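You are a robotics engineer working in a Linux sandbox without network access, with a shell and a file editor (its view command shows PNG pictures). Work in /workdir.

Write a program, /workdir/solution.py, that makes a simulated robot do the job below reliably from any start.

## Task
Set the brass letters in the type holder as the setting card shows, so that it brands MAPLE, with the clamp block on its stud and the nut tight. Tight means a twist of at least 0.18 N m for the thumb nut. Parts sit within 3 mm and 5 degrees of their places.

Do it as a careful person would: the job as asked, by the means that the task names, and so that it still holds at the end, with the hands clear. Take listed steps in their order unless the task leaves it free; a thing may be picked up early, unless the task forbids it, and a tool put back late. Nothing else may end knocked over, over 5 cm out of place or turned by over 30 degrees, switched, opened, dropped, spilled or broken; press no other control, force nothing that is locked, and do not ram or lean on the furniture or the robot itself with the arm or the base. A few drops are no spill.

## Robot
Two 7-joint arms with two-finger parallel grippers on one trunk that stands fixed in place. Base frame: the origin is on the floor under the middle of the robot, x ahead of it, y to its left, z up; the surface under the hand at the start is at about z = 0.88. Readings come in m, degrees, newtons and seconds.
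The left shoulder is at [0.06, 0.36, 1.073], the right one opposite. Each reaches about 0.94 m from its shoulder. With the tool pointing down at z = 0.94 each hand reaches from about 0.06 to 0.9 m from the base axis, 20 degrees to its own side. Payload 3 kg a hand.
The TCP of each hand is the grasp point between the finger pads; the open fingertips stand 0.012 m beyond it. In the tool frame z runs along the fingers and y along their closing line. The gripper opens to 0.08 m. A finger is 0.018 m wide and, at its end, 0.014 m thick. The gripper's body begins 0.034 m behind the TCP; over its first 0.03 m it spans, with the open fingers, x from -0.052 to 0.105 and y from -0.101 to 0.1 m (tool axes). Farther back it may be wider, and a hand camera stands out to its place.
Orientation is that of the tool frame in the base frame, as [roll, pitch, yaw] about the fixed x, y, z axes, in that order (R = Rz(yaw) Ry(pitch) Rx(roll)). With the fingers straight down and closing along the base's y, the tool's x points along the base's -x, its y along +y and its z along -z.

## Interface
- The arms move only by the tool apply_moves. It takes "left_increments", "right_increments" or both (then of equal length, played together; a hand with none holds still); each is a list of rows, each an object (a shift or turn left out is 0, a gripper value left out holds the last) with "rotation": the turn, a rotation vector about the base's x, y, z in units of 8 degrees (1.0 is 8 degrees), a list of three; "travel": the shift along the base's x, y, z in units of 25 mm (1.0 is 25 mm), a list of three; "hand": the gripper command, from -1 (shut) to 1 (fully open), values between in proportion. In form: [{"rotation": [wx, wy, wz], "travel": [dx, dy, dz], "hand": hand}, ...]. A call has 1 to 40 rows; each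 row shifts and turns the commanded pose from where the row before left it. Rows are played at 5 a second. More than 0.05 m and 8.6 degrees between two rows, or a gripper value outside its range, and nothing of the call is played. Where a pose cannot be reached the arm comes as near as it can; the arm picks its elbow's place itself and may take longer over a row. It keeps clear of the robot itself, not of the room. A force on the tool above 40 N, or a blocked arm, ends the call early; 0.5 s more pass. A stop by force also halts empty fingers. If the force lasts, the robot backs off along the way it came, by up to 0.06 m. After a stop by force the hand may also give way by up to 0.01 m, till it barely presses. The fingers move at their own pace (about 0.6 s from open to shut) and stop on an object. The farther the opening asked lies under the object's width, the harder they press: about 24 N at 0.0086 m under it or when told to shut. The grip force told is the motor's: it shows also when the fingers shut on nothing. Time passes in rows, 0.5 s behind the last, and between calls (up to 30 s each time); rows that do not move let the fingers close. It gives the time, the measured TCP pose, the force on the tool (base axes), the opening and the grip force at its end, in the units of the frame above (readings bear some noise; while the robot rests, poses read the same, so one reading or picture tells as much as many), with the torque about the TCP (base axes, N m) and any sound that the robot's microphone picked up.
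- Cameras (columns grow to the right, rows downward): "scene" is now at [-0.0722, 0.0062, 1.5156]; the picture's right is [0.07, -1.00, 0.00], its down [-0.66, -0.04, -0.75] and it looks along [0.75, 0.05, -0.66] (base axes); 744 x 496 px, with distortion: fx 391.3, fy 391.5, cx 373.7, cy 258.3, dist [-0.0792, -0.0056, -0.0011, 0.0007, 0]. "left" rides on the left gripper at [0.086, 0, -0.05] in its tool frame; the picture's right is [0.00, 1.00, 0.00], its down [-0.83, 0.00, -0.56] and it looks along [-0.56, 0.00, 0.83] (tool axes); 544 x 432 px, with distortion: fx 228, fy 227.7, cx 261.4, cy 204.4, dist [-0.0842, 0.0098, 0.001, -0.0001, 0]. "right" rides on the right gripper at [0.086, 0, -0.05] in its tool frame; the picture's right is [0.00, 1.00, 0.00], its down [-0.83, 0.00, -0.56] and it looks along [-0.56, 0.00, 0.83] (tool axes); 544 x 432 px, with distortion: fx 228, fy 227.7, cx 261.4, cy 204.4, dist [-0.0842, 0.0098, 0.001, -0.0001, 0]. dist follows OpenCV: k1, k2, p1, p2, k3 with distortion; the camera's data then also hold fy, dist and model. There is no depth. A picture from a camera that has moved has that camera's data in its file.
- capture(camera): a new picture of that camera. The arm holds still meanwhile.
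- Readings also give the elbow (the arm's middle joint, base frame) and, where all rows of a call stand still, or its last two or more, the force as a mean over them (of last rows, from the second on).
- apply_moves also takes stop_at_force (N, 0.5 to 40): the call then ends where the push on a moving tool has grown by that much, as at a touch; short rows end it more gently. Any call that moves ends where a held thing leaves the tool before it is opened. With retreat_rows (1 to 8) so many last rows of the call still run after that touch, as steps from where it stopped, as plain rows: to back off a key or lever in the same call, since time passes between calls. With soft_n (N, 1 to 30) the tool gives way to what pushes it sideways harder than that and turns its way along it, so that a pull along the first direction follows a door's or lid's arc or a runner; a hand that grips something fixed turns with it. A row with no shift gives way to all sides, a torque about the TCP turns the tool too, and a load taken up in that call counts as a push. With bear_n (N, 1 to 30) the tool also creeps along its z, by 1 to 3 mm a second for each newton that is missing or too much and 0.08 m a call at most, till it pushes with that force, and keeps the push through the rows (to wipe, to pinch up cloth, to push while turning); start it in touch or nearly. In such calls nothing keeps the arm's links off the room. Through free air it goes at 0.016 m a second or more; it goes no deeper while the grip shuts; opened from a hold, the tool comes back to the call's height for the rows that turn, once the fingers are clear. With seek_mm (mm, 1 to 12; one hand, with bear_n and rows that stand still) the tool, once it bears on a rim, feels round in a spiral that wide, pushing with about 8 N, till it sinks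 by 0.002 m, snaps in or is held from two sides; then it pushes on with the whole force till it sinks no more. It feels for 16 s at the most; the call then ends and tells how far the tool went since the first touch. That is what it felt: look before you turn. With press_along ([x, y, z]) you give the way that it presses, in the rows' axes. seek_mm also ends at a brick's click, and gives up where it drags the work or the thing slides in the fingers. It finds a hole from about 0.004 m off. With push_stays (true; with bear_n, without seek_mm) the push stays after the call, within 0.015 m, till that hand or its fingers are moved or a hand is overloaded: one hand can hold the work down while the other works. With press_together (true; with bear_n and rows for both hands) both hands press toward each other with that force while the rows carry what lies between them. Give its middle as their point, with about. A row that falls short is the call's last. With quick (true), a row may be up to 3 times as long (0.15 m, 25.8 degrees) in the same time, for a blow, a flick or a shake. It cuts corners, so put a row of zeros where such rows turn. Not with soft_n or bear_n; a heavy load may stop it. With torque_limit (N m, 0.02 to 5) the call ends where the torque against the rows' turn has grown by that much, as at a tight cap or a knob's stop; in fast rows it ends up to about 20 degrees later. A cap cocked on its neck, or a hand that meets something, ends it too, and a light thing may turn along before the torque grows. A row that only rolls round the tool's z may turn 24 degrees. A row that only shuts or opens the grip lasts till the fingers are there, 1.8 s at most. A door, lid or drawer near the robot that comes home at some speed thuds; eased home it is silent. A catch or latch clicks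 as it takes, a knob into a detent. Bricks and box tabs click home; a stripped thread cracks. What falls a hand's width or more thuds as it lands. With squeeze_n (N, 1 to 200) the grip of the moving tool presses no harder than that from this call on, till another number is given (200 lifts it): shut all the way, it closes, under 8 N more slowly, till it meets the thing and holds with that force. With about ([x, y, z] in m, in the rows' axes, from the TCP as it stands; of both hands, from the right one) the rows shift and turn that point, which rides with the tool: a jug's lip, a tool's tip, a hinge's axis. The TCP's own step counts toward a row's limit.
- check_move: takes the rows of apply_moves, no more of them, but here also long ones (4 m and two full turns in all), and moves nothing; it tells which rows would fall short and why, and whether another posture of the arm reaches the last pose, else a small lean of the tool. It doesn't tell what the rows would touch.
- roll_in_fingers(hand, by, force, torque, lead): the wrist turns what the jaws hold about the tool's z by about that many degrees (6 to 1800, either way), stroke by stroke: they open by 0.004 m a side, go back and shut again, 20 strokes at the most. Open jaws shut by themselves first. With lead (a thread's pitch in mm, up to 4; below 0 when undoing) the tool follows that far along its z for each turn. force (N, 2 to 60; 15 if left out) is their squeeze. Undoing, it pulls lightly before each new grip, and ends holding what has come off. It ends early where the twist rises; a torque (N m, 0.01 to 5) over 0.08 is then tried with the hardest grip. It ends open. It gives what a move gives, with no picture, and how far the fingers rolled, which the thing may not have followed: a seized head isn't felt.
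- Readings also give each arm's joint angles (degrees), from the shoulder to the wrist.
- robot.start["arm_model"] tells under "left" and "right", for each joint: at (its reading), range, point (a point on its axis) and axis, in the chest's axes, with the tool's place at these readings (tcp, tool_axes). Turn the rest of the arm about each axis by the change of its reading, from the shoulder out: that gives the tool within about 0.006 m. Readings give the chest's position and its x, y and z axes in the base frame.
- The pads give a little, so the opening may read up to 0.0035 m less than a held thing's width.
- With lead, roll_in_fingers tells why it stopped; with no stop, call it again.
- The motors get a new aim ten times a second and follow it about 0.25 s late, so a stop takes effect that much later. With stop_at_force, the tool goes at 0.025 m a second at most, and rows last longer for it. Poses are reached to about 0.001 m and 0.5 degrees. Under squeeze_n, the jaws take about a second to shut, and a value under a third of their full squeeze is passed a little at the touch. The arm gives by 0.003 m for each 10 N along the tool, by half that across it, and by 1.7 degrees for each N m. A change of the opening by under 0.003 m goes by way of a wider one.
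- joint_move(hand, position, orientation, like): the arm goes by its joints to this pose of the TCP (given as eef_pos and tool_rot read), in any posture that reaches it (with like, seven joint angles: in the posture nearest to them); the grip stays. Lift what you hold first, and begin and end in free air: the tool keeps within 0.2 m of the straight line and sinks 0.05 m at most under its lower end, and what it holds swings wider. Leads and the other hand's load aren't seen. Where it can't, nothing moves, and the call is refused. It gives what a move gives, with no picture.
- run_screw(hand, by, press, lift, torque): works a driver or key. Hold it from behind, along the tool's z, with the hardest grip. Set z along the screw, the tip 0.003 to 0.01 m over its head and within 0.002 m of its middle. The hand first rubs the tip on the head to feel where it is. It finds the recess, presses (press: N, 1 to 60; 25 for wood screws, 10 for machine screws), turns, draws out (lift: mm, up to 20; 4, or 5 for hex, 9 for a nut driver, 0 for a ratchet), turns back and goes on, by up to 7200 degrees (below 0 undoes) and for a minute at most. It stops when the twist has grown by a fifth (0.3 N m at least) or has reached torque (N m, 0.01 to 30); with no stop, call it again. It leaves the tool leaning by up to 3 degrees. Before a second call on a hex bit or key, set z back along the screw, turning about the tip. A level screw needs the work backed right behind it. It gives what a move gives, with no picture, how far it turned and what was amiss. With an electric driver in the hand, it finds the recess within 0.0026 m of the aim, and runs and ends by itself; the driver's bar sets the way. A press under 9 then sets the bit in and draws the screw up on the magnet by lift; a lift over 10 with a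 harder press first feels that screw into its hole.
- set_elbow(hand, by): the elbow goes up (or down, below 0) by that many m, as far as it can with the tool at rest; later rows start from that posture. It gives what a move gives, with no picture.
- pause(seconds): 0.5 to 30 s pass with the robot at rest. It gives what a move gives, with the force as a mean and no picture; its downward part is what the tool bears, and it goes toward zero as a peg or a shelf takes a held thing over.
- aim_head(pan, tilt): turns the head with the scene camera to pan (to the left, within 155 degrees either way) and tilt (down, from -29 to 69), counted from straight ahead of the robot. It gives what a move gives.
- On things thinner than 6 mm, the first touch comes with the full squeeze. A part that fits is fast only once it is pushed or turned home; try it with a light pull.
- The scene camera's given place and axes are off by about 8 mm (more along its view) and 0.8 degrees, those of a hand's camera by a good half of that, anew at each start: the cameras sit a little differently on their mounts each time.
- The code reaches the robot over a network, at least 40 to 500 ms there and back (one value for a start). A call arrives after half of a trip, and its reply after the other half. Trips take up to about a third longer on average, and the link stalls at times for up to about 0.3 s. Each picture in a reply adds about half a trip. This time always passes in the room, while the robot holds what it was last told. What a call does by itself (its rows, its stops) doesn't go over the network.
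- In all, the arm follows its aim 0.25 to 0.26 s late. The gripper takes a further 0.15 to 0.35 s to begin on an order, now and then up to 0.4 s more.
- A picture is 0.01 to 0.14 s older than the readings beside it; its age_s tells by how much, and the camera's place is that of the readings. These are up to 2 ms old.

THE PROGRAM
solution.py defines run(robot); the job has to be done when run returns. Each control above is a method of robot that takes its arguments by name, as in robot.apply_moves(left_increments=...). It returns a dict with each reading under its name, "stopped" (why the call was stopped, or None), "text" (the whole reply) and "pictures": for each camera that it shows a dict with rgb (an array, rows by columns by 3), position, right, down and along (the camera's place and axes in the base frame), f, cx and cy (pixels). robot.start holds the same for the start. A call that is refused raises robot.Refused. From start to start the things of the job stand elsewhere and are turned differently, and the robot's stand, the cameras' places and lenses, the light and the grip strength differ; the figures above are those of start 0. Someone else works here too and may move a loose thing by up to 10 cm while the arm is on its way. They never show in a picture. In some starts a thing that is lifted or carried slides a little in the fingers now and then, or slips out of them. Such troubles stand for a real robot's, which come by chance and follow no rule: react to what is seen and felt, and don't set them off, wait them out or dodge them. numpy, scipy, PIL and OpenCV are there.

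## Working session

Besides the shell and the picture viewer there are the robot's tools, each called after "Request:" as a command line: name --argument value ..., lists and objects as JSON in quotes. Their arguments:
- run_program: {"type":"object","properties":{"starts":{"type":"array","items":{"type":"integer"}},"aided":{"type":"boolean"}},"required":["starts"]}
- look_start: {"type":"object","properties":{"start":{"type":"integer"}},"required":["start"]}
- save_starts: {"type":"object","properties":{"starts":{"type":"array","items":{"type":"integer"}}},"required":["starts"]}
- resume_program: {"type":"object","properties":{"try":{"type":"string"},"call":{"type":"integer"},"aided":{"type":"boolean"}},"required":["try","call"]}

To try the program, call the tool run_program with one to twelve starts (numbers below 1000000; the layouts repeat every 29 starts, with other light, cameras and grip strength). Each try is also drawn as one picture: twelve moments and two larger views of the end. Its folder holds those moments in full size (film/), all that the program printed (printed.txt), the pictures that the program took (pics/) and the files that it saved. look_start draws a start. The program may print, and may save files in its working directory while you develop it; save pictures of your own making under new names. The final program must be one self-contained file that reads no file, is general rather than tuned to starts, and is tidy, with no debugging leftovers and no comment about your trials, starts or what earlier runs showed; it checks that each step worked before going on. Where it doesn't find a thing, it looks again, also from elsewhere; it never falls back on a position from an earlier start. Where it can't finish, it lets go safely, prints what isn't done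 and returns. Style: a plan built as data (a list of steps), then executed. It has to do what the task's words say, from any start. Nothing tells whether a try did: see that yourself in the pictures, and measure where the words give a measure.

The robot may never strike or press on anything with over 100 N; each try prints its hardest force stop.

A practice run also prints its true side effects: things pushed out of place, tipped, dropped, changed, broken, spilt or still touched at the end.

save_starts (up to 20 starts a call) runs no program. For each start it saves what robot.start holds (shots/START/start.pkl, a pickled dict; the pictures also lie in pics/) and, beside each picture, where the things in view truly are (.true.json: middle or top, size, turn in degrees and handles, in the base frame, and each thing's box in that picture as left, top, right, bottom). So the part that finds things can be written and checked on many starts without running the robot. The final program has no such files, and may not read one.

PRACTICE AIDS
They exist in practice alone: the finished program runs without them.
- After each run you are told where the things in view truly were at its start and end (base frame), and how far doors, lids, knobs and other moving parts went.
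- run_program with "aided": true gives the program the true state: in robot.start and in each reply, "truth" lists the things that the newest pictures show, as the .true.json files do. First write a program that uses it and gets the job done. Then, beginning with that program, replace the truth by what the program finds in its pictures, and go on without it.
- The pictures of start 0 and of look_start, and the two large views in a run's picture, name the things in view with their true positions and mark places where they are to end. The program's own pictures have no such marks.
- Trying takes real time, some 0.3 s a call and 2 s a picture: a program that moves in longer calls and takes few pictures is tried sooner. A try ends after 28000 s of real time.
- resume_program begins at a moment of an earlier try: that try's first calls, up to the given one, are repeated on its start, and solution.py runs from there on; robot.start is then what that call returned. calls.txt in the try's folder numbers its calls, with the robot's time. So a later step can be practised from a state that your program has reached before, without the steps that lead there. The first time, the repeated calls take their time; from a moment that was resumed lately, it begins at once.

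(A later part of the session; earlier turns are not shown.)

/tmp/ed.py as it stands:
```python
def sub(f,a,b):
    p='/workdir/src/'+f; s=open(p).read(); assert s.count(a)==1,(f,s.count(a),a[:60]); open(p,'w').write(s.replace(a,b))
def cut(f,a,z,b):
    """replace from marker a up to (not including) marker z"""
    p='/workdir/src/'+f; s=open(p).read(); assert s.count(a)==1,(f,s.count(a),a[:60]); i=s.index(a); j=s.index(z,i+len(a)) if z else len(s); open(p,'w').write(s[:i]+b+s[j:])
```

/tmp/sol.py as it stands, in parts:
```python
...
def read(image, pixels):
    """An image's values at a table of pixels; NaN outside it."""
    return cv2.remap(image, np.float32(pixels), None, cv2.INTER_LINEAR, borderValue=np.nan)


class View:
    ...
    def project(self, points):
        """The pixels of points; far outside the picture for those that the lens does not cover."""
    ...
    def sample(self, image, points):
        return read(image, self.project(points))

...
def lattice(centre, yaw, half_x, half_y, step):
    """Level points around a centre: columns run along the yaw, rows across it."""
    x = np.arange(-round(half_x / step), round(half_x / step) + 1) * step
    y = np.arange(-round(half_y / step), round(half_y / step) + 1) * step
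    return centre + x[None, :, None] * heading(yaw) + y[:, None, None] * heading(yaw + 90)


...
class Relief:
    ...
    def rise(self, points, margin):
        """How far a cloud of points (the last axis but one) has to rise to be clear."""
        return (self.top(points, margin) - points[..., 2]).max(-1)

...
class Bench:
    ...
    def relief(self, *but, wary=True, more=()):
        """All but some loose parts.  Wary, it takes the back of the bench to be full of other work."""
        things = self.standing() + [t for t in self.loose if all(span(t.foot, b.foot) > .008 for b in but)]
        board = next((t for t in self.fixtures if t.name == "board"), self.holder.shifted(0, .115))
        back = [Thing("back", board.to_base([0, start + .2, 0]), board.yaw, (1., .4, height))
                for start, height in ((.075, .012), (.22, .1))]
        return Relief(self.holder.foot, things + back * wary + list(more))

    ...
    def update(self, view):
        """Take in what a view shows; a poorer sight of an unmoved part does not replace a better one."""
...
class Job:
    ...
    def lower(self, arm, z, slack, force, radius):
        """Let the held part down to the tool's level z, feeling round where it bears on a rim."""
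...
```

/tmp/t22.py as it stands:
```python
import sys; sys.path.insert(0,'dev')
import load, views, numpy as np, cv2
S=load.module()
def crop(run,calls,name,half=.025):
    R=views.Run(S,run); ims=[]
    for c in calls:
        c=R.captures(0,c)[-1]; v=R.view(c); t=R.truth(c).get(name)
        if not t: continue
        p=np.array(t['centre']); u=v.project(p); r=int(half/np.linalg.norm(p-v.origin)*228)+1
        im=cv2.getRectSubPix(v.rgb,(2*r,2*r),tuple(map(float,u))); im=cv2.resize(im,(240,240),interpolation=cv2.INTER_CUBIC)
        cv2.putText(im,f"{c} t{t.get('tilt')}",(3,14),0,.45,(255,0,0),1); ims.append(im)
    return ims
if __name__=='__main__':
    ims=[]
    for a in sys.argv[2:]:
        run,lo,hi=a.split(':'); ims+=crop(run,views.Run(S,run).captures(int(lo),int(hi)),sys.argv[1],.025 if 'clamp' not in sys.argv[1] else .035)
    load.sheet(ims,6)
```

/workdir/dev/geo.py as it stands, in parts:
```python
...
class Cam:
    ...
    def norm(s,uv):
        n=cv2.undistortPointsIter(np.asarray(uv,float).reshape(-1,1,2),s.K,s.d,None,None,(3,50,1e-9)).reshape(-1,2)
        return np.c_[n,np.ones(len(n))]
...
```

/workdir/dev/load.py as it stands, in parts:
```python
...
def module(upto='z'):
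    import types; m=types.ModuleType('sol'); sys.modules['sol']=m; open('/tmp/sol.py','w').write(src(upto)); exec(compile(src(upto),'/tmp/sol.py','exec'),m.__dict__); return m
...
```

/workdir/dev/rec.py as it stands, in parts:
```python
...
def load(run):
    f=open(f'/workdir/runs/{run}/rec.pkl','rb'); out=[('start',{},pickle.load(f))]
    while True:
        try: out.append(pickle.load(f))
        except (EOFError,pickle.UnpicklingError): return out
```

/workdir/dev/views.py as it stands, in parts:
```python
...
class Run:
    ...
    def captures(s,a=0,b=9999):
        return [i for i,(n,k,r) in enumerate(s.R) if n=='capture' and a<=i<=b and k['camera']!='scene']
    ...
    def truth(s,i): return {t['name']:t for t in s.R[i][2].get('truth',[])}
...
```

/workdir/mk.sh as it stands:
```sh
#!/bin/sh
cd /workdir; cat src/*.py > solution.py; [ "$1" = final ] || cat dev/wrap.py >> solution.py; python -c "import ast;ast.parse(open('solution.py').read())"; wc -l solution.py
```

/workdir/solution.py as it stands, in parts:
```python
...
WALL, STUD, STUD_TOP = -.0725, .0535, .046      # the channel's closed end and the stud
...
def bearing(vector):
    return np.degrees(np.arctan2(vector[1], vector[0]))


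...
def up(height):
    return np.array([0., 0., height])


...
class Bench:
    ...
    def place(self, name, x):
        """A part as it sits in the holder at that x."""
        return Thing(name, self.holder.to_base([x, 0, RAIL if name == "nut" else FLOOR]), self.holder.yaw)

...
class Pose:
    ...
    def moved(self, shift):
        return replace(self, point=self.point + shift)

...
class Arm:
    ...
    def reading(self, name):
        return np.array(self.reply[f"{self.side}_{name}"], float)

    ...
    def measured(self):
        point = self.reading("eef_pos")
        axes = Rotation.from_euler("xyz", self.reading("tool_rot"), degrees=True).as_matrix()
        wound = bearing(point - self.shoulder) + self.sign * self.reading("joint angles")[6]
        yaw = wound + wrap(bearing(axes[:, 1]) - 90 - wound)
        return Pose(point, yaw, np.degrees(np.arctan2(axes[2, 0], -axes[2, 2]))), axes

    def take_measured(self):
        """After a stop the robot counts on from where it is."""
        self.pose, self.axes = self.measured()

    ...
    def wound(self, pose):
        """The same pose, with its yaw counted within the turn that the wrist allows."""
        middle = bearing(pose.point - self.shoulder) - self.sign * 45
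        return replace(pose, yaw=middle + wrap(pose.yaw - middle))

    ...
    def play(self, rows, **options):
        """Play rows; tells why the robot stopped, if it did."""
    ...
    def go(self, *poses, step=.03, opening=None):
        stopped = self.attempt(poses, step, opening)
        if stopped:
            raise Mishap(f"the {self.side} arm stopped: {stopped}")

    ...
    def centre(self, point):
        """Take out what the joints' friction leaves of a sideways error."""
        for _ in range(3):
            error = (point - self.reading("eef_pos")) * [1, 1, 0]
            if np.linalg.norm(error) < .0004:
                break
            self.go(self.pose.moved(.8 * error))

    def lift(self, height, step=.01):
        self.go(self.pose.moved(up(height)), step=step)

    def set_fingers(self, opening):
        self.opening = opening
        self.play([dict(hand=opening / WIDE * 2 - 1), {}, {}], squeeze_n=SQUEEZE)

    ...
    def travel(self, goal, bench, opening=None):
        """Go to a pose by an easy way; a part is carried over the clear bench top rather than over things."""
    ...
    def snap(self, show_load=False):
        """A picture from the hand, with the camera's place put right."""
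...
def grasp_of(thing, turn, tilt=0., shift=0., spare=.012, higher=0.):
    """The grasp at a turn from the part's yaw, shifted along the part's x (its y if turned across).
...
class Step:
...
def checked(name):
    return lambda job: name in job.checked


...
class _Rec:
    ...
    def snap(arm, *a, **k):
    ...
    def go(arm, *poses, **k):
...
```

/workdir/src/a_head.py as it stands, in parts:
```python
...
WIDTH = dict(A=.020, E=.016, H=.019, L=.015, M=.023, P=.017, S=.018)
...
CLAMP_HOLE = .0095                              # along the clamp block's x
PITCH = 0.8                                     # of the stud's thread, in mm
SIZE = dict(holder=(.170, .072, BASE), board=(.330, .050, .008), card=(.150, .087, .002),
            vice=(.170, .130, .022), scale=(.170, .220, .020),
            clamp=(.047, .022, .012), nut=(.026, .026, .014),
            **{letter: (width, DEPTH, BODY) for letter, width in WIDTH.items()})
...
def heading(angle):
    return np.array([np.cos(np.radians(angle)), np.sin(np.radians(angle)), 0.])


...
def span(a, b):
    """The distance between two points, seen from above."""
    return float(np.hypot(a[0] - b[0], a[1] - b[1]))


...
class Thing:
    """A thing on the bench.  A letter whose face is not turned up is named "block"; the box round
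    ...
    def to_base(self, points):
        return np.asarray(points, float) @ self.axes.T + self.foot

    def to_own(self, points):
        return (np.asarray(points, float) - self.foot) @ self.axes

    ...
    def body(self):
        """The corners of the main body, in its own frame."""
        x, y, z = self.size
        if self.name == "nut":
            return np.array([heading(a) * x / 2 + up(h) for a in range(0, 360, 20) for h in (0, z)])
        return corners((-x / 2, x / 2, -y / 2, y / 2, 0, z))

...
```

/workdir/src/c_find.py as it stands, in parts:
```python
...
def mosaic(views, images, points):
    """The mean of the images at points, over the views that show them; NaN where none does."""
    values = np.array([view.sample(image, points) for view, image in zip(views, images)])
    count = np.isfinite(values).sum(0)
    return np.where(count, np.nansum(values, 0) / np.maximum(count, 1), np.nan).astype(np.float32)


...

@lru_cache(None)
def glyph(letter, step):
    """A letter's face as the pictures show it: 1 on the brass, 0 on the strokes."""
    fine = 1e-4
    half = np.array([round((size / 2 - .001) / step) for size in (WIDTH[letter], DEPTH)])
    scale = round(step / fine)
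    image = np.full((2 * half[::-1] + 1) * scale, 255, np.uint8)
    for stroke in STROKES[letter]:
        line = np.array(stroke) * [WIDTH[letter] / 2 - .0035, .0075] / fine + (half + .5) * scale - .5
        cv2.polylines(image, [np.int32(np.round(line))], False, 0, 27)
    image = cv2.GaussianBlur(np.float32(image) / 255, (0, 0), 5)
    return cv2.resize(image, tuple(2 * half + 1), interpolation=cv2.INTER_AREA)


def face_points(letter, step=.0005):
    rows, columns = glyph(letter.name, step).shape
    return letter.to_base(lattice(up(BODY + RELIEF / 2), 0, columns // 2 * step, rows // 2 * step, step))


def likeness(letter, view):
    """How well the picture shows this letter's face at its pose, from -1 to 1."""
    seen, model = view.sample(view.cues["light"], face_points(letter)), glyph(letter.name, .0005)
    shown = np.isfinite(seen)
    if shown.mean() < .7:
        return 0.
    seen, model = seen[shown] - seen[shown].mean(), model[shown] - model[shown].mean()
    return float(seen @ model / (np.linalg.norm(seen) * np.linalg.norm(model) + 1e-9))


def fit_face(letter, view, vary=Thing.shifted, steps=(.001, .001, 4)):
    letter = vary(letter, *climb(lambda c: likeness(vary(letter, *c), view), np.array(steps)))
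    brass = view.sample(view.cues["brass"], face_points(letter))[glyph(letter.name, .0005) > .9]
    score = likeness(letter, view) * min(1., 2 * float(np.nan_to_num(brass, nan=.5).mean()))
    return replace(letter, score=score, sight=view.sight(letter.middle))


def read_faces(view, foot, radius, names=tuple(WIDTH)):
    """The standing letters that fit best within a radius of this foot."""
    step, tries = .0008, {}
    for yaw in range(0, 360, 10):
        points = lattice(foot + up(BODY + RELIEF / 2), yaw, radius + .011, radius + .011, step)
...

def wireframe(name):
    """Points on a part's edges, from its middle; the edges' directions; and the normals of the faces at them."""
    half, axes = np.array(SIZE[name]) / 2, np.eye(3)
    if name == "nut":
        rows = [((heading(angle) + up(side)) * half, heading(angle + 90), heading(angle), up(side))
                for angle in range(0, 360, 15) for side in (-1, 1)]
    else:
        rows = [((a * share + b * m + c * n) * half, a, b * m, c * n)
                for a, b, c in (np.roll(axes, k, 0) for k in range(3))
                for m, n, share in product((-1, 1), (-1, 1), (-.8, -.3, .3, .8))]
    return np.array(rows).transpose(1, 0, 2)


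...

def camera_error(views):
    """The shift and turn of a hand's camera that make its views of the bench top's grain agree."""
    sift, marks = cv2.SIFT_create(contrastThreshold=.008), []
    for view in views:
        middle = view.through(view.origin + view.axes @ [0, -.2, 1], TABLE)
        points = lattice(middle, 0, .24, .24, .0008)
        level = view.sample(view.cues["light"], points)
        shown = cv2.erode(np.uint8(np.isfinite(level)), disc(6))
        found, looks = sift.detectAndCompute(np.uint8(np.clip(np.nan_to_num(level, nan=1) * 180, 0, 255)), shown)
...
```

```bash
cd /workdir; ./mk.sh; cat >> solution.py <<'EOF'

def _exp(job):
    bench = job.bench; nut = bench.place("nut", STUD); arm = min(job.planner.arms, key=lambda a: a.parked)
    pose = arm.wound(grasp_of(nut, 0, higher=.001).pose); pose.yaw = bearing(pose.point - arm.shoulder)
    arm.travel(pose.moved(up(.005)), bench, .038)
    def roll(by, tq):
        r = arm.roll(by, tq); a = (arm.reply['fingers rolled'], arm.reply['strokes'], bool(arm.reply['stopped'])); arm.snap(); T = job.robot.truth
        print('roll', by, tq, *a, 'nut', T['thumb nut']['yaw'], 'holder', T['type holder']['yaw']); return r
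    for k in range(1, 6):
        arm.centre(nut.foot)
        r = roll(720, .06)
        arm.go(pose.moved(up(max(0, .005 - k * .0016))))
        if r or arm.reply['stopped']: break
    for tq in (.06, .1, .14, .18, .2, .2, .24, .27, .27, .32, .36):
        arm.centre(nut.foot); roll(90, tq); arm.go(pose)
    arm.lift(.04)
    job.checked.add('nut')
PLAN = [PLAN[0], PLAN[-4], PLAN[-2], Step('exp', _exp, checked('nut'), 1)]
EOF
```

```text
1878 solution.py
```

Request:
run_program --starts '[16,10]' --aided true

```text
start 16: the program ran to its end; ended at 636 s after 162 calls; force stops 0; side effects: none; picture: runs/017_start16/film.png
truly, at the start (base frame, m): letter e type middle [0.62, 0.081, 0.893], turned -170.0 degrees; letter l type middle [0.695, 0.125, 0.901], turned 53.0 degrees; letter p type middle [0.568, -0.113, 0.893], turned 163.0 degrees; letter a type middle [0.624, -0.105, 0.893], turned 26.0 degrees; letter m type middle [0.544, 0.174, 0.893], turned 151.0 degrees; clamp block middle [0.494, -0.145, 0.886], turned 179.0 degrees; thumb nut middle [0.598, -0.172, 0.887], turned 95.0 degrees; setting card middle [0.653, 0.264, 0.922], turned -97.0 degrees; vice jaw middle [0.49, -0.3, 0.95], slid to 0.0 (shut 0.0, open 0.08); letter h type middle [0.682, 0.081, 0.901], turned -94.0 degrees; pasteboard care card middle [0.755, -0.3, 0.88], turned -86.0 degrees; vice screw bar middle [0.415, -0.3, 0.926], turned to 0.0 degrees (shut 0.0, open 200.0); bench scale tare button middle [0.784, -0.155, 0.899], slid to -0.0 (shut 0.0, open 0.002); bare ash butter board middle [0.815, 0.245, 0.886], turned 0.0 degrees; type holder middle [0.555, 0.02, 0.903], turned -90.0 degrees; letter s type middle [0.676, -0.063, 0.901], turned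 -90.0 degrees
truly, at the end (base frame, m): letter e type middle [0.62, 0.081, 0.893], turned -170.0 degrees; letter l type middle [0.695, 0.125, 0.901], turned 53.0 degrees; letter p type middle [0.568, -0.113, 0.893], turned 163.0 degrees; letter a type middle [0.624, -0.105, 0.893], turned 26.0 degrees; letter m type middle [0.544, 0.174, 0.893], turned 151.0 degrees; clamp block middle [0.555, -0.023, 0.908], turned -90.0 degrees; thumb nut middle [0.554, -0.033, 0.921], turned 70.0 degrees; vice screw bar middle [0.415, -0.3, 0.926], turned to 0.0 degrees (shut 0.0, open 200.0); vice jaw middle [0.49, -0.3, 0.95], slid to 0.0 (shut 0.0, open 0.08)
truly, parts that move: vice jaw slides from 0 (shut) to 80 (open) mm: 0 at the start, 0 to 0 on the way, 0 at the end; vice screw bar turns from 0 (shut) to 200 (open) degrees: 0 at the start, 0 to 0 on the way, 0 at the end; bench scale tare button slides from 0 (shut) to 2 (open) mm: -0 at the start, -0 to -0 on the way, -0 at the end; wax drawer slides from 0 (shut) to 330 (open) mm: 0 at the start, 0 to 0 on the way, 0 at the end
roll 720 0.06 535.0 10 False nut -78.0 holder -90.0
roll 720 0.06 720.0 9 False nut -83.0 holder -91.0
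roll 720 0.06 339.0 10 False nut -62.0 holder -91.0
roll 720 0.06 182.0 7 True nut 90.0 holder -90.0
roll 90 0.06 2.0 2 True nut 92.0 holder -90.0
roll 90 0.1 2.0 2 True nut 87.0 holder -91.0
roll 90 0.14 2.0 2 True nut 80.0 holder -91.0
roll 90 0.18 17.0 2 True nut 76.0 holder -91.0
roll 90 0.2 21.0 2 True nut 73.0 holder -90.0
roll 90 0.2 22.0 2 True nut 73.0 holder -90.0
roll 90 0.24 90.0 2 False nut 72.0 holder -90.0
roll 90 0.27 90.0 2 False nut 72.0 holder -90.0
roll 90 0.27 90.0 2 False nut 71.0 holder -90.0
roll 90 0.32 90.0 2 False nut 71.0 holder -90.0
roll 90 0.36 90.0 2 False nut 70.0 holder -90.0
Done.
last seen E[5,65,-22] L[-55,140,-14] P[167,13,-22] A[140,69,-22] M[-160,-11,-22] clamp[0,0,0] nut[1,-1,0]
calls 162 clock 636 cpu 57

start 10: the program ran to its end; ended at 650 s after 145 calls; force stops 0; side effects: none; picture: runs/017_start10/film.png
truly, at the start (base frame, m): letter e type middle [0.437, -0.06, 0.893], turned 141.0 degrees; letter l type middle [0.666, 0.092, 0.893], turned -110.0 degrees; letter p type middle [0.503, 0.304, 0.893], turned -80.0 degrees; letter a type middle [0.557, -0.078, 0.893], turned -103.0 degrees; letter m type middle [0.55, -0.025, 0.893], turned -179.0 degrees; clamp block middle [0.49, -0.056, 0.886], turned -74.0 degrees; thumb nut middle [0.466, 0.003, 0.887], turned -26.0 degrees; vice jaw middle [0.44, -0.2, 0.95], slid to 0.0 (shut 0.0, open 0.08); vice screw bar middle [0.365, -0.2, 0.926], turned to 0.0 degrees (shut 0.0, open 200.0); setting card middle [0.604, 0.366, 0.922], turned -72.0 degrees; letter h type middle [0.62, 0.181, 0.901], turned -92.0 degrees; pasteboard care card middle [0.705, -0.2, 0.88], turned -86.0 degrees; type holder middle [0.505, 0.12, 0.903], turned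 -90.0 degrees; letter s type middle [0.62, 0.037, 0.901], turned -88.0 degrees; bench scale tare button middle [0.734, -0.055, 0.899], slid to -0.0 (shut 0.0, open 0.002); type board middle [0.62, 0.085, 0.884], turned -90.0 degrees
truly, at the end (base frame, m): letter e type middle [0.437, -0.06, 0.893], turned 141.0 degrees; letter l type middle [0.666, 0.092, 0.893], turned -110.0 degrees; letter p type middle [0.503, 0.304, 0.893], turned -80.0 degrees; letter a type middle [0.557, -0.078, 0.893], turned -103.0 degrees; letter m type middle [0.55, -0.025, 0.893], turned -179.0 degrees; clamp block middle [0.503, 0.076, 0.908], turned -91.0 degrees; thumb nut middle [0.503, 0.066, 0.921], turned -59.0 degrees
truly, parts that move: vice jaw slides from 0 (shut) to 80 (open) mm: 0 at the start, 0 to 0 on the way, 0 at the end; vice screw bar turns from 0 (shut) to 200 (open) degrees: 0 at the start, 0 to 0 on the way, 0 at the end; bench scale tare button slides from 0 (shut) to 2 (open) mm: -0 at the start, -0 to -0 on the way, -0 at the end; wax drawer slides from 0 (shut) to 330 (open) mm: 0 at the start, 0 to 0 on the way, 0 at the end
roll 720 0.06 355.0 11 False nut -23.0 holder -91.0
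roll 720 0.06 530.0 11 False nut 172.0 holder -91.0
roll 720 0.06 410.0 9 False nut 122.0 holder -91.0
roll 720 0.06 499.0 9 True nut -29.0 holder -91.0
roll 90 0.06 1.0 2 True nut -31.0 holder -91.0
roll 90 0.1 2.0 2 True nut -36.0 holder -91.0
roll 90 0.14 1.0 2 True nut -40.0 holder -91.0
roll 90 0.18 1.0 2 True nut -51.0 holder -91.0
roll 90 0.2 1.0 2 True nut -53.0 holder -91.0
roll 90 0.2 1.0 2 True nut -52.0 holder -91.0
roll 90 0.24 1.0 2 True nut -53.0 holder -91.0
roll 90 0.27 1.0 2 True nut -51.0 holder -91.0
roll 90 0.27 1.0 2 True nut -57.0 holder -91.0
roll 90 0.32 2.0 2 True nut -53.0 holder -91.0
roll 90 0.36 1.0 2 True nut -59.0 holder -91.0
Done.
last seen E[246,-64,-22] L[74,162,-22] P[-151,-4,-22] A[212,56,-22] M[137,49,-22] clamp[0,0,0] nut[1,0,0]
calls 145 clock 650 cpu 50
```

```bash
cd /workdir; ./mk.sh; cat >> solution.py <<'EOF'

def _exp(job):
    bench = job.bench; nut = bench.place("nut", STUD); arm = min(job.planner.arms, key=lambda a: a.parked)
    pose = arm.wound(grasp_of(nut, 0, higher=.001).pose); pose.yaw = bearing(pose.point - arm.shoulder)
    arm.travel(pose.moved(up(.005)), bench, .038); T = job.robot.truth
    def roll(by, tq):
        r = arm.roll(by, tq); a = (arm.reply['fingers rolled'], arm.reply['strokes'], bool(arm.reply['stopped'])); arm.snap()
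        print('roll', by, tq, *a, 'nut', T['thumb nut']['yaw'], 'holder', T['type holder']['yaw']); return r
    for k in range(1, 6):
        arm.centre(nut.foot)
        r = roll(720, .1)
        arm.go(pose.moved(up(max(0, .005 - k * .0016))))
        if r: break
    arm.centre(nut.foot); arm.set_fingers(0); y0 = arm.measured()[0].yaw; out = []
    for k in range(24):
        if k: arm.play([dict(rotation=[0, 0, -.25]), {}])
        ms = [arm.reading('moment')[2]]
        for _ in range(2): arm.play([{}]); ms.append(arm.reading('moment')[2])
        arm.snap(); out.append(f"{y0 - arm.measured()[0].yaw:.0f}:{T['thumb nut']['yaw']:.0f}/{T['type holder']['yaw']:.0f}:" + ','.join(f'{m*100:.0f}' for m in ms) + (arm.reply.get('sound') or ''))
        if np.mean(ms) > .42: break
    print(*out)
    arm.take_measured(); arm.set_fingers(.036); arm.lift(.04); arm.snap(); print(T['thumb nut']['yaw'])
    job.checked.add('nut')
PLAN = [PLAN[0], PLAN[-4], PLAN[-2], Step('exp', _exp, checked('nut'), 1)]
EOF
```

```text
1878 solution.py
```

Request:
run_program --starts '[16,10]' --aided true

```text
start 16: the program ran to its end; ended at 447 s after 223 calls; force stops 0; side effects: none; picture: runs/018_start16/film.png
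truly, at the start (base frame, m): letter e type middle [0.62, 0.081, 0.893], turned -170.0 degrees; letter l type middle [0.695, 0.125, 0.901], turned 53.0 degrees; letter p type middle [0.568, -0.113, 0.893], turned 163.0 degrees; letter a type middle [0.624, -0.105, 0.893], turned 26.0 degrees; letter m type middle [0.544, 0.174, 0.893], turned 151.0 degrees; clamp block middle [0.494, -0.145, 0.886], turned 179.0 degrees; thumb nut middle [0.598, -0.172, 0.887], turned 95.0 degrees; setting card middle [0.653, 0.264, 0.922], turned -97.0 degrees; vice jaw middle [0.49, -0.3, 0.95], slid to 0.0 (shut 0.0, open 0.08); letter h type middle [0.682, 0.081, 0.901], turned -94.0 degrees; pasteboard care card middle [0.755, -0.3, 0.88], turned -86.0 degrees; vice screw bar middle [0.415, -0.3, 0.926], turned to 0.0 degrees (shut 0.0, open 200.0); bench scale tare button middle [0.784, -0.155, 0.899], slid to -0.0 (shut 0.0, open 0.002); bare ash butter board middle [0.815, 0.245, 0.886], turned 0.0 degrees; type holder middle [0.555, 0.02, 0.903], turned -90.0 degrees; letter s type middle [0.676, -0.063, 0.901], turned -90.0 degrees
truly, at the end (base frame, m): letter e type middle [0.62, 0.081, 0.893], turned -170.0 degrees; letter l type middle [0.695, 0.125, 0.901], turned 53.0 degrees; letter p type middle [0.568, -0.113, 0.893], turned 163.0 degrees; letter a type middle [0.624, -0.105, 0.893], turned 26.0 degrees; letter m type middle [0.544, 0.174, 0.893], turned 151.0 degrees; clamp block middle [0.552, -0.023, 0.908], turned -91.0 degrees; thumb nut middle [0.552, -0.033, 0.921], turned 75.0 degrees; vice screw bar middle [0.415, -0.3, 0.926], turned to 0.0 degrees (shut 0.0, open 200.0); vice jaw middle [0.49, -0.3, 0.95], slid to 0.0 (shut 0.0, open 0.08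)
truly, parts that move: vice jaw slides from 0 (shut) to 80 (open) mm: 0 at the start, 0 to 0 on the way, 0 at the end; vice screw bar turns from 0 (shut) to 200 (open) degrees: 0 at the start, 0 to 0 on the way, 0 at the end; bench scale tare button slides from 0 (shut) to 2 (open) mm: -0 at the start, -0 to -0 on the way, -0 at the end; wax drawer slides from 0 (shut) to 330 (open) mm: 0 at the start, 0 to 0 on the way, 0 at the end
roll 720 0.1 720.0 5 False nut 95.0 holder -91.0
roll 720 0.1 720.0 5 False nut 96.0 holder -91.0
roll 720 0.1 352.0 4 True nut 86.0 holder -91.0
0:86/-91:2,-3,-4 2:86/-91:-1,-5,-1 4:86/-91:1,-1,0 6:86/-91:2,-1,-4 8:86/-91:0,-3,-2 10:86/-91:9,3,11 12:84/-91:11,2,6 14:83/-91:15,5,6 16:81/-91:13,15,0 18:80/-91:15,6,5 20:78/-91:15,7,9 22:77/-91:11,15,11 24:76/-91:17,17,1 26:75/-91:10,9,8 28:75/-91:18,10,10 30:75/-91:19,10,9 32:75/-91:12,12,13 34:75/-91:6,6,8 36:75/-91:11,7,5 38:75/-91:10,1,2 40:75/-91:8,11,5 42:75/-91:3,4,2 44:75/-91:8,4,-5 46:75/-91:0,-1,-2
75.0
Done.
last seen E[3,66,-22] L[-57,140,-14] P[167,17,-22] A[139,73,-22] M[-160,-12,-22] clamp[0,0,0] nut[1,0,0]
calls 223 clock 447 cpu 46

start 10: the program ran to its end; ended at 429 s after 201 calls; force stops 0; side effects: none; picture: runs/018_start10/film.png
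truly, at the start (base frame, m): letter e type middle [0.437, -0.06, 0.893], turned 141.0 degrees; letter l type middle [0.666, 0.092, 0.893], turned -110.0 degrees; letter p type middle [0.503, 0.304, 0.893], turned -80.0 degrees; letter a type middle [0.557, -0.078, 0.893], turned -103.0 degrees; letter m type middle [0.55, -0.025, 0.893], turned -179.0 degrees; clamp block middle [0.49, -0.056, 0.886], turned -74.0 degrees; thumb nut middle [0.466, 0.003, 0.887], turned -26.0 degrees; vice jaw middle [0.44, -0.2, 0.95], slid to 0.0 (shut 0.0, open 0.08); vice screw bar middle [0.365, -0.2, 0.926], turned to 0.0 degrees (shut 0.0, open 200.0); setting card middle [0.604, 0.366, 0.922], turned -72.0 degrees; letter h type middle [0.62, 0.181, 0.901], turned -92.0 degrees; pasteboard care card middle [0.705, -0.2, 0.88], turned -86.0 degrees; type holder middle [0.505, 0.12, 0.903], turned -90.0 degrees; letter s type middle [0.62, 0.037, 0.901], turned -88.0 degrees; bench scale tare button middle [0.734, -0.055, 0.899], slid to -0.0 (shut 0.0, open 0.002); type board middle [0.62, 0.085, 0.884], turned -90.0 degrees
truly, at the end (base frame, m): letter e type middle [0.437, -0.06, 0.893], turned 141.0 degrees; letter l type middle [0.666, 0.092, 0.893], turned -110.0 degrees; letter p type middle [0.503, 0.304, 0.893], turned -80.0 degrees; letter a type middle [0.557, -0.078, 0.893], turned -103.0 degrees; letter m type middle [0.55, -0.025, 0.893], turned -179.0 degrees; clamp block middle [0.5, 0.077, 0.908], turned -92.0 degrees; thumb nut middle [0.499, 0.067, 0.921], turned -59.0 degrees
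truly, parts that move: vice jaw slides from 0 (shut) to 80 (open) mm: 0 at the start, 0 to 0 on the way, 0 at the end; vice screw bar turns from 0 (shut) to 200 (open) degrees: 0 at the start, 0 to 0 on the way, 0 at the end; bench scale tare button slides from 0 (shut) to 2 (open) mm: -0 at the start, -0 to -0 on the way, -0 at the end; wax drawer slides from 0 (shut) to 330 (open) mm: 0 at the start, 0 to 0 on the way, 0 at the end
roll 720 0.1 720.0 5 False nut -28.0 holder -91.0
roll 720 0.1 720.0 5 False nut -28.0 holder -92.0
roll 720 0.1 362.0 4 True nut -33.0 holder -92.0
0:-33/-92:-3,2,-2 2:-35/-92:6,2,5 4:-37/-92:15,7,4 6:-39/-92:9,4,4 8:-41/-92:12,7,-2 10:-43/-92:17,17,9 12:-45/-92:12,12,5 14:-47/-92:14,14,2 16:-47/-92:16,24,7 18:-48/-92:15,9,-4 20:-48/-92:13,-1,3 22:-48/-92:13,6,11 24:-48/-92:14,4,0 26:-48/-92:14,7,0 28:-48/-92:16,19,-2 30:-48/-92:32,11,8 32:-50/-92:33,14,11 34:-51/-92:23,17,21 36:-53/-92:28,17,20 38:-54/-92:26,22,18 40:-56/-92:33,21,16 42:-57/-92:38,29,24 44:-58/-92:34,19,20 46:-59/-92:48,26,25
-59.0
Done.
last seen E[248,-59,-22] L[72,165,-22] P[-150,-5,-22] A[211,62,-22] M[137,53,-22] clamp[0,0,0] nut[1,-1,0]
calls 201 clock 429 cpu 40
```

```bash
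cd /workdir; python /tmp/t22.py 'clamp block' 015_start10:455:560; grep -h "card" -i runs/015_start10/printed.txt | head -2; python - <<'EOF'
import json,glob
f=sorted(glob.glob('/workdir/shots/0/pics/*scene*.true.json')+glob.glob('/workdir/shots/0/*scene*.true.json'))[0]
d=json.load(open(f)); d=d if isinstance(d,list) else d.get('things',d)
for t in d:
    if any(k in t['name'] for k in ('clamp','nut','letter a')): print(t)
EOF
```

```text
{'name': 'letter a type', 'centre': [0.537, 0.038, 0.893], 'size': [0.02, 0.022, 0.027], 'yaw': -76.0, 'tilt': 0, 'foot_top_z': [0.88, 0.907], 'box': [378, 288, 388, 304]}
{'name': 'clamp block', 'centre': [0.583, -0.17, 0.886], 'size': [0.047, 0.022, 0.012], 'yaw': -134.0, 'tilt': 0, 'foot_top_z': [0.88, 0.892], 'box': [463, 276, 486, 294]}
{'name': 'thumb nut', 'centre': [0.57, -0.104, 0.887], 'size': [0.026, 0.026, 0.014], 'yaw': 133.0, 'tilt': 0, 'foot_top_z': [0.88, 0.894], 'box': [440, 282, 451, 294]}
```

View /workdir/v/a.png

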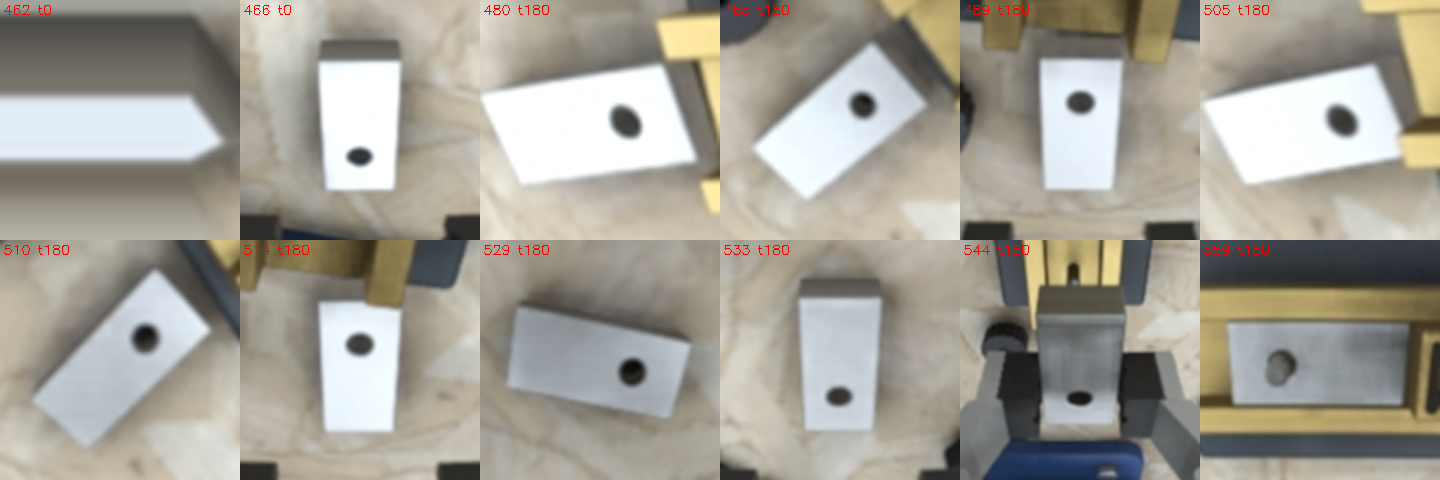

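```bash
cd /workdir; cat > /tmp/e7.py <<'EOF'
import sys; sys.path.insert(0,'/tmp')
from ed import sub, cut
sub('a_head.py','''PITCH = 0.8 ''','''COLLAR = (.009, .004)                           # the radius and the height of the collar under the nut
PITCH = 0.8 ''')
cut('c_find.py','def wireframe(name):','def camera_error(views):','''@lru_cache(None)
def wireframe(name):
    """Points on a part's edges, from its middle; the edges' directions; and the normals of the faces at them."""
    half, axes = np.array(SIZE[name]) / 2, np.eye(3)
    if name == "nut":
        rings = ((.0125, half[2], 1, 1), (.0125, COLLAR[1] - half[2], -1, 1), (COLLAR[0], -half[2], -1, 0),
                 (.0028, half[2], 1, 0), (.0028, -half[2], -1, 0))
        rows = [(heading(angle) * radius + up(z), heading(angle + 90), heading(angle) * rim, up(side))
                for radius, z, side, rim in rings for angle in range(0, 360, 20 if radius > .005 else 60)]
    else:
        rows = [((a * share + b * m + c * n) * half, a, b * m, c * n)
                for a, b, c in (np.roll(axes, k, 0) for k in range(3))
                for m, n, share in product((-1, 1), (-1, 1), (-.8, -.3, .3, .8))]
    return np.array(rows).transpose(1, 0, 2)


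def tint(name, view):
    """Where a picture has the colours of a part, seen from any side."""
    cues = ("brass", "ink") if name in WIDTH else ("iron", "steel") if name == "clamp" else ("iron", "ink")
    return sum(view.cues[cue] for cue in cues).clip(0, 1)


def edge_match(name, middles, turns, views, slopes, relief):
    """For many poses of a part, how well the pictures show its edges and its colour, from 0 to 1."""
    offsets, along, *normals = wireframe(name)[:, None] @ turns.as_matrix().transpose(0, 2, 1)
    points = middles[:, None] + offsets
    bare = relief.top(points, .002) < points[..., 2] + .002
    edges, count, colour = 0, 0, []
    for view, slope in zip(views, slopes):
        lines = view.origin - points
        shown = bare & (np.maximum(*((lines * normal).sum(-1) for normal in normals)) > 0)
        pixels = view.project(points)
        way = view.project(points + .001 * along) - pixels
        way /= np.linalg.norm(way, axis=-1, keepdims=True) + 1e-9
        right, down = np.split(np.nan_to_num(read(slope, pixels)), 2, -1)
        across, lengthwise = (np.linalg.norm(right * x + down * y, axis=-1)
                              for x, y in ((way[..., 1:], -way[..., :1]), (way[..., :1], way[..., 1:])))
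        edges += (np.clip(across - lengthwise, 0, 1) * shown).sum(1)
        count += shown.sum(1)
        inner = middles[:, None] + .5 * offsets[:, ::4] + up(.003)
        colour.append(np.nan_to_num(view.sample(tint(name, view), inner), nan=.5).mean(1))
    return edges / np.maximum(count, 20 * len(views)) * np.sqrt(np.mean(colour, 0))


def find_tumbled(name, views, centre, relief):
    """The middle, the turn and the score of the best pose of a part that lies anyhow near a point.
    Many random poses that rest on the relief are scored, and the best ones varied ever more finely."""
    random = np.random.default_rng(0)

    def resting(points, turns):
        clouds = points[:, None] + .88 * wireframe(name)[0] @ turns.as_matrix().transpose(0, 2, 1)
        return points + np.outer(relief.rise(clouds, 0) + .0012, up(1))

    spots = lattice(centre, 0, .075, .075, .002).reshape(-1, 3)
    spots[:, 2] = relief.top(spots) + min(SIZE[name]) / 2
    shares = np.nan_to_num(mosaic(views, [tint(name, view) for view in views], spots[None])[0]) ** 4 + 1e-9
    count, batch = 48000, 4000
    leans = random.uniform(0, 90, count) * random.integers(0, 2, count)
    turns = (Rotation.from_euler("yz", np.c_[leans, random.uniform(0, 360, count)], degrees=True)
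             * Rotation.create_group("O")[random.integers(0, 24, count)])
    middles = resting(random.choice(spots, count, p=shares / shares.sum()), turns)
    for blur, keep, spread in ((2.5, 400, .002), (2, 200, .0015), (1.5, 100, .001),
                               (1, 50, .0007), (1, 50, .0004), (1, 1, 0)):
        slopes = [view.slopes(blur) * blur / .06 for view in views]
        scores = np.concatenate([edge_match(name, middles[k:k + batch], turns[k:k + batch], views, slopes, relief)
                                 for k in range(0, len(middles), batch)])
        scores -= 50 * np.maximum(0, abs(middles - resting(middles, turns))[:, 2] - .002)
        best = np.repeat(np.argsort(-scores)[:keep], batch // keep)
        middles = middles[best] + random.normal(0, spread, (batch, 3))
        turns = Rotation.from_rotvec(random.normal(0, 60 * spread, (batch, 3))) * turns[best]
    return middles[0], turns[0].as_matrix(), scores.max()


def boxed(name, middle, axes):
    """The stray for a part in any pose: the level box round it, whose y is the best line for the fingers.
    It has a face where the clamp block stands on edge or the nut's top does not look upward."""
    top = axes[:, 2]
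    if name == "nut":
        yaw = bearing(top)
    else:
        yaw = bearing(axes[:, np.argmin(abs(axes[2]) - 2.5 * np.array(SIZE[name]))]) - 90
    box = Thing("stray", middle, yaw, (0, 0, 0), face=dict(nut=top[2], clamp=abs(top[2])).get(name, 1) < .4)
    points = wireframe(name)[0] if name == "nut" else Thing(name, np.zeros(3), 0).body() - up(SIZE[name][2] / 2)
    points = box.to_own(middle + points @ axes.T)
    low, high = points.min(0), points.max(0)
    return replace(box, foot=box.to_base([*(low + high)[:2] / 2, low[2]]), size=tuple(high - low))


''')
EOF
python /tmp/e7.py; cat > /tmp/t24.py <<'EOF'
import sys,time,re,glob; sys.path.insert(0,'dev')
import load, views, numpy as np
S=load.module()
TN={**{f'letter {k.lower()} type':k for k in S.WIDTH},'clamp block':'clamp','thumb nut':'nut'}
def sets(run):
    L=open(f'runs/{run}/trace.txt').read().split('\n'); out=[]
    for i,l in enumerate(L):
        m=re.match(r'\s*(\d+) +\d+ > rummage (\w+) (\[.*?\])',l)
        if m:
            caps=[int(q.split()[0]) for q in L[i:i+200] if 'capture' in q][:4]; out.append((m[2],np.array(eval(m[3])),caps))
    return out
def bench(R,call,but):
    T={}
    for i in R.captures(0,call): T.update(R.truth(i))
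    b=R.bench(); h=T['type holder']; b.holder=S.Thing('holder',np.array([*h['centre'][:2],.88]),h['yaw'])
    b.loose=[S.Thing(TN[n],np.array([*t['centre'][:2],t['foot_top_z'][0]]),t['yaw']) for n,t in T.items() if n in TN and TN[n]!=but]
    return b,{TN[n]:t for n,t in T.items() if n in TN}
def show(tag,name,vs,p,b,T):
    t0=time.time(); m,ax,sc=S.find_tumbled(name,vs,p,b.relief(wary=False)); box=S.boxed(name,m,ax); t=T[name]
    print(tag,name,f'score {sc:.2f} err',np.round((box.middle-t['centre'])*1000).astype(int),'top z %.2f'%ax[2,2],'true tilt',t['tilt'],'box',np.round(np.array(box.size)*1000).astype(int),box.face,f'{time.time()-t0:.0f}s',flush=True)
if __name__=='__main__':
    for run in sys.argv[2:]:
        R=views.Run(S,run)
        for name,p,caps in sets(run):
            vs=[R.view(c) for c in caps]
            if sys.argv[1]=='pos':
                b,T=bench(R,caps[-1],name); show(f'{run}:{caps[0]}',name,vs,p,b,T)
                for other in ('nut','clamp'):
                    if other!=name and S.span(T[other]['centre'],p)<.11:
                        b,T=bench(R,caps[-1],other); show('    also',other,vs,np.array(T[other]['centre']),b,T)
            else:
                b,T=bench(R,caps[-1],None)
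                for n in {name,'nut','clamp'}: show(f'NEG {run}:{caps[0]}',n,vs,p,b,T)
EOF
export OMP_NUM_THREADS=1 OPENBLAS_NUM_THREADS=1; (python /tmp/t24.py pos 015_start{6,7,10,14,16} > /tmp/pos.txt 2>&1 &) ; timeout 570 python /tmp/t24.py neg 015_start{6,7,14} ; cat /tmp/pos.txt
```

```text
NEG 015_start6:121 P score 0.60 err [-4 22 -5] top z -0.94 true tilt 52 box [24 23 30] False 13s
NEG 015_start6:121 nut score 0.47 err [-74 129  16] top z 0.15 true tilt 0 box [17 25 26] True 17s
NEG 015_start6:121 clamp score 0.33 err [ -3 114  16] top z 0.17 true tilt 0 box [15 47 24] True 9s
NEG 015_start7:233 nut score 0.49 err [ 30 104  17] top z 0.16 true tilt 0 box [17 25 26] True 15s
NEG 015_start7:233 clamp score 0.37 err [-18 153  20] top z 0.32 true tilt 0 box [18 47 25] True 11s
NEG 015_start7:233 A score 0.53 err [-74  16  26] top z 0.41 true tilt 121 box [32 23 32] False 9s
NEG 015_start7:480 clamp score 0.52 err [-20 129  16] top z -0.19 true tilt 0 box [16 48 27] True 8s
NEG 015_start7:480 nut score 0.50 err [29 98 16] top z -0.21 true tilt 0 box [18 25 26] True 11s
NEG 015_start7:480 M score 0.51 err [-76 -83  16] top z 0.10 true tilt 90 box [27 23 25] False 8s
NEG 015_start7:691 nut score 0.46 err [-103  131    9] top z 0.09 true tilt 90 box [16 25 26] True 12s
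NEG 015_start7:691 clamp score 0.50 err [-1  0 13] top z 0.97 true tilt 0 box [24 47 17] False 11s
NEG 015_start14:97 L score 0.53 err [ 11 -60  -8] top z -0.42 true tilt 0 box [32 16 31] False 11s
NEG 015_start14:97 nut score 0.53 err [-11 160  16] top z 0.18 true tilt 0 box [18 25 26] True 14s
NEG 015_start14:97 clamp score 0.38 err [ -8 185  16] top z -0.19 true tilt 0 box [16 47 24] True 8s
NEG 015_start14:127 L score 0.53 err [  1 -24   1] top z 0.97 true tilt 0 box [21 24 29] False 8s
NEG 015_start14:127 nut score 0.53 err [-12 188  15] top z 0.26 true tilt 0 box [19 25 26] True 10s
NEG 015_start14:127 clamp score 0.43 err [ -8 179  16] top z 0.97 true tilt 0 box [24 47 17] False 8s
NEG 015_start14:251 nut score 0.47 err [ 52 192  16] top z 0.14 true tilt 0 box [17 25 26] True 12s
NEG 015_start14:251 clamp score 0.37 err [ 51 247  19] top z 0.33 true tilt 0 box [19 50 31] True 10s
NEG 015_start14:251 A score 0.54 err [ -1 -20   0] top z -0.75 true tilt 50 box [33 22 34] False 10s
015_start6:121 P score 0.79 err [-1  0 -1] top z 0.56 true tilt 52 box [33 18 33] False 14s
015_start7:233 A score 0.86 err [ 0 -1  1] top z 0.46 true tilt 121 box [31 23 30] False 12s
015_start7:480 M score 0.83 err [0 0 1] top z 0.01 true tilt 90 box [29 25 30] False 10s
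    also nut score 0.81 err [0 1 1] top z 1.00 true tilt 0 box [26 25 16] False 16s
015_start7:691 nut score 0.60 err [1 0 0] top z 0.03 true tilt 90 box [15 25 25] True 13s
    also clamp score 0.79 err [ 0 -1 -1] top z 1.00 true tilt 0 box [23 47 15] False 8s
015_start10:328 A score 0.81 err [1 0 1] top z -0.53 true tilt 123 box [33 20 32] False 7s
015_start14:97 L score 0.79 err [ 0  0 -1] top z 1.00 true tilt 0 box [16 22 26] False 8s
015_start14:127 L score 0.84 err [ 0  0 -1] top z 1.00 true tilt 0 box [15 22 25] False 8s
015_start14:251 A score 0.77 err [ 1  0 -1] top z -0.57 true tilt 50 box [33 20 32] False 11s
015_start16:340 A score 0.89 err [ 0  0 -1] top z -0.49 true tilt 60 box [32 22 30] False 11s
```

```bash
cd /workdir; cat > /tmp/t25.py <<'EOF'
import sys; sys.path.insert(0,'/tmp')
from t24 import *
from scipy.spatial.transform import Rotation as Ro
def parts(name,m,ax,vs,b):
    rel=b.relief(wary=False); out=[]
    for v in vs:
        sl=[v.slopes(1)/.06]; s=S.edge_match(name,m[None],Ro.from_matrix(ax[None]),[v],sl,rel)[0]
        inner=m+.5*(S.wireframe(name)[0]@ax.T)[::4]+S.up(.003); full=m+.8*(S.wireframe(name)[0]@ax.T)
        out.append('%.2f/%.2f/%.2f'%(s,np.nanmean(v.sample(S.tint(name,v),inner[None])),np.nanmean(v.sample(S.tint(name,v),full[None]))))
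    return ' '.join(out)
def go(tag,run,caps,p,but):
    R=views.Run(S,run); vs=[R.view(c) for c in caps]; b,T=bench(R,caps[-1],but); p=np.array(T['nut']['centre']) if p is None else p
    m,ax,sc=S.find_tumbled('nut',vs,p,b.relief(wary=False)); print(tag,run,caps,'%.2f'%sc,np.round(ax[:,2],2),np.round((m-T['nut']['centre'])*1000),T['nut']['tilt'],parts('nut',m,ax,vs,b),flush=True)
    ax2=ax*[1,-1,-1]; print('      flipped',parts('nut',m,ax2,vs,b))
s7=sets('015_start7')
if sys.argv[1]=='p':
    go('edge','015_start7',s7[2][2],None,'nut'); go('up','015_start7',s7[1][2],None,'nut'); go('down','015_start7',[723,727],None,'nut'); go('up2','015_start7',[663,667],None,'nut')
else:
    for run in ('015_start7','015_start14'):
        for n,p,c in sets(run): go('NEG',run,c,p,None)
EOF
export OMP_NUM_THREADS=1 OPENBLAS_NUM_THREADS=1; python /tmp/t25.py p > /tmp/pos.txt 2>&1 & python /tmp/t25.py n; wait; cat /tmp/pos.txt
```

```text
NEG 015_start7 [233, 237, 241, 245] 0.49 [0.99 0.05 0.16] [ 30. 104.  16.] 0 0.47/0.59/0.51 0.46/0.58/0.44 0.47/1.00/1.00 0.44/1.00/0.99
      flipped 0.35/0.36/0.30 0.22/0.35/0.25 0.38/1.00/0.98 0.35/1.00/0.96
NEG 015_start7 [480, 484, 488, 492] 0.50 [-0.98  0.02 -0.21] [29. 98. 16.] 0 0.76/0.57/0.59 0.69/0.55/0.52 0.38/0.96/0.95 0.33/0.91/0.89
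      flipped 0.39/0.65/0.64 0.38/0.65/0.61 0.25/0.98/0.92 0.21/0.87/0.84
NEG 015_start7 [691, 695, 699, 703] 0.46 [ 1.   -0.    0.09] [-103.  131.    9.] 90 0.68/1.00/1.00 0.75/1.00/1.00 0.04/0.05/0.10 0.15/0.29/0.20
      flipped 0.87/1.00/1.00 0.88/1.00/1.00 0.07/0.12/0.13 0.11/0.29/0.27
NEG 015_start14 [97, 101, 105, 109] 0.53 [0.98 0.03 0.18] [-11. 160.  16.] 0 0.95/1.00/0.99 0.88/1.00/0.98 0.06/0.12/0.22 0.18/0.21/0.28
      flipped 0.76/1.00/0.98 0.78/1.00/0.97 0.11/0.14/0.35 0.09/0.19/0.14
NEG 015_start14 [127, 131, 135, 139] 0.53 [0.97 0.03 0.26] [-12. 188.  15.] 0 0.89/1.00/1.00 0.93/1.00/1.00 0.18/0.69/0.26 0.10/0.14/0.32
      flipped 0.80/1.00/1.00 0.87/1.00/0.99 0.16/0.34/0.32 0.11/0.21/0.39
NEG 015_start14 [251, 255, 259, 263] 0.47 [ 0.99 -0.04  0.14] [ 52. 192.  16.] 0 0.41/0.53/0.24 0.43/0.53/0.26 0.55/1.00/0.99 0.41/1.00/1.00
      flipped 0.22/0.35/0.20 0.25/0.32/0.19 0.41/1.00/0.98 0.32/1.00/0.99
/tmp/t25.py:9: RuntimeWarning: Mean of empty slice
  out.append('%.2f/%.2f/%.2f'%(s,np.nanmean(v.sample(S.tint(name,v),inner[None])),np.nanmean(v.sample(S.tint(name,v),full[None]))))
edge 015_start7 [691, 695, 699, 703] 0.60 [0.   1.   0.03] [ 1.  0. -0.] 90 0.25/nan/1.00 0.76/1.00/1.00 0.56/0.97/0.88 0.91/1.00/1.00
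      flipped 0.14/nan/1.00 0.46/1.00/0.92 0.34/1.00/0.79 0.35/1.00/0.99
up 015_start7 [480, 484, 488, 492] 0.81 [-0.06  0.05  1.  ] [1. 1. 1.] 0 0.99/1.00/1.00 0.35/1.00/1.00 0.95/1.00/1.00 0.96/1.00/1.00
      flipped 0.50/1.00/1.00 0.23/1.00/1.00 0.40/1.00/1.00 0.51/1.00/0.99
down 015_start7 [723, 727] 0.96 [-0.03  0.19  0.98] [-1. -2. -0.] 180 0.98/1.00/1.00 0.95/1.00/1.00
      flipped 0.57/1.00/0.98 0.62/1.00/1.00
up2 015_start7 [663, 667] 1.00 [0.02 0.08 1.  ] [-0. -1. -1.] 0 1.00/1.00/1.00 1.00/1.00/1.00
      flipped 0.53/1.00/1.00 0.37/1.00/1.00
```

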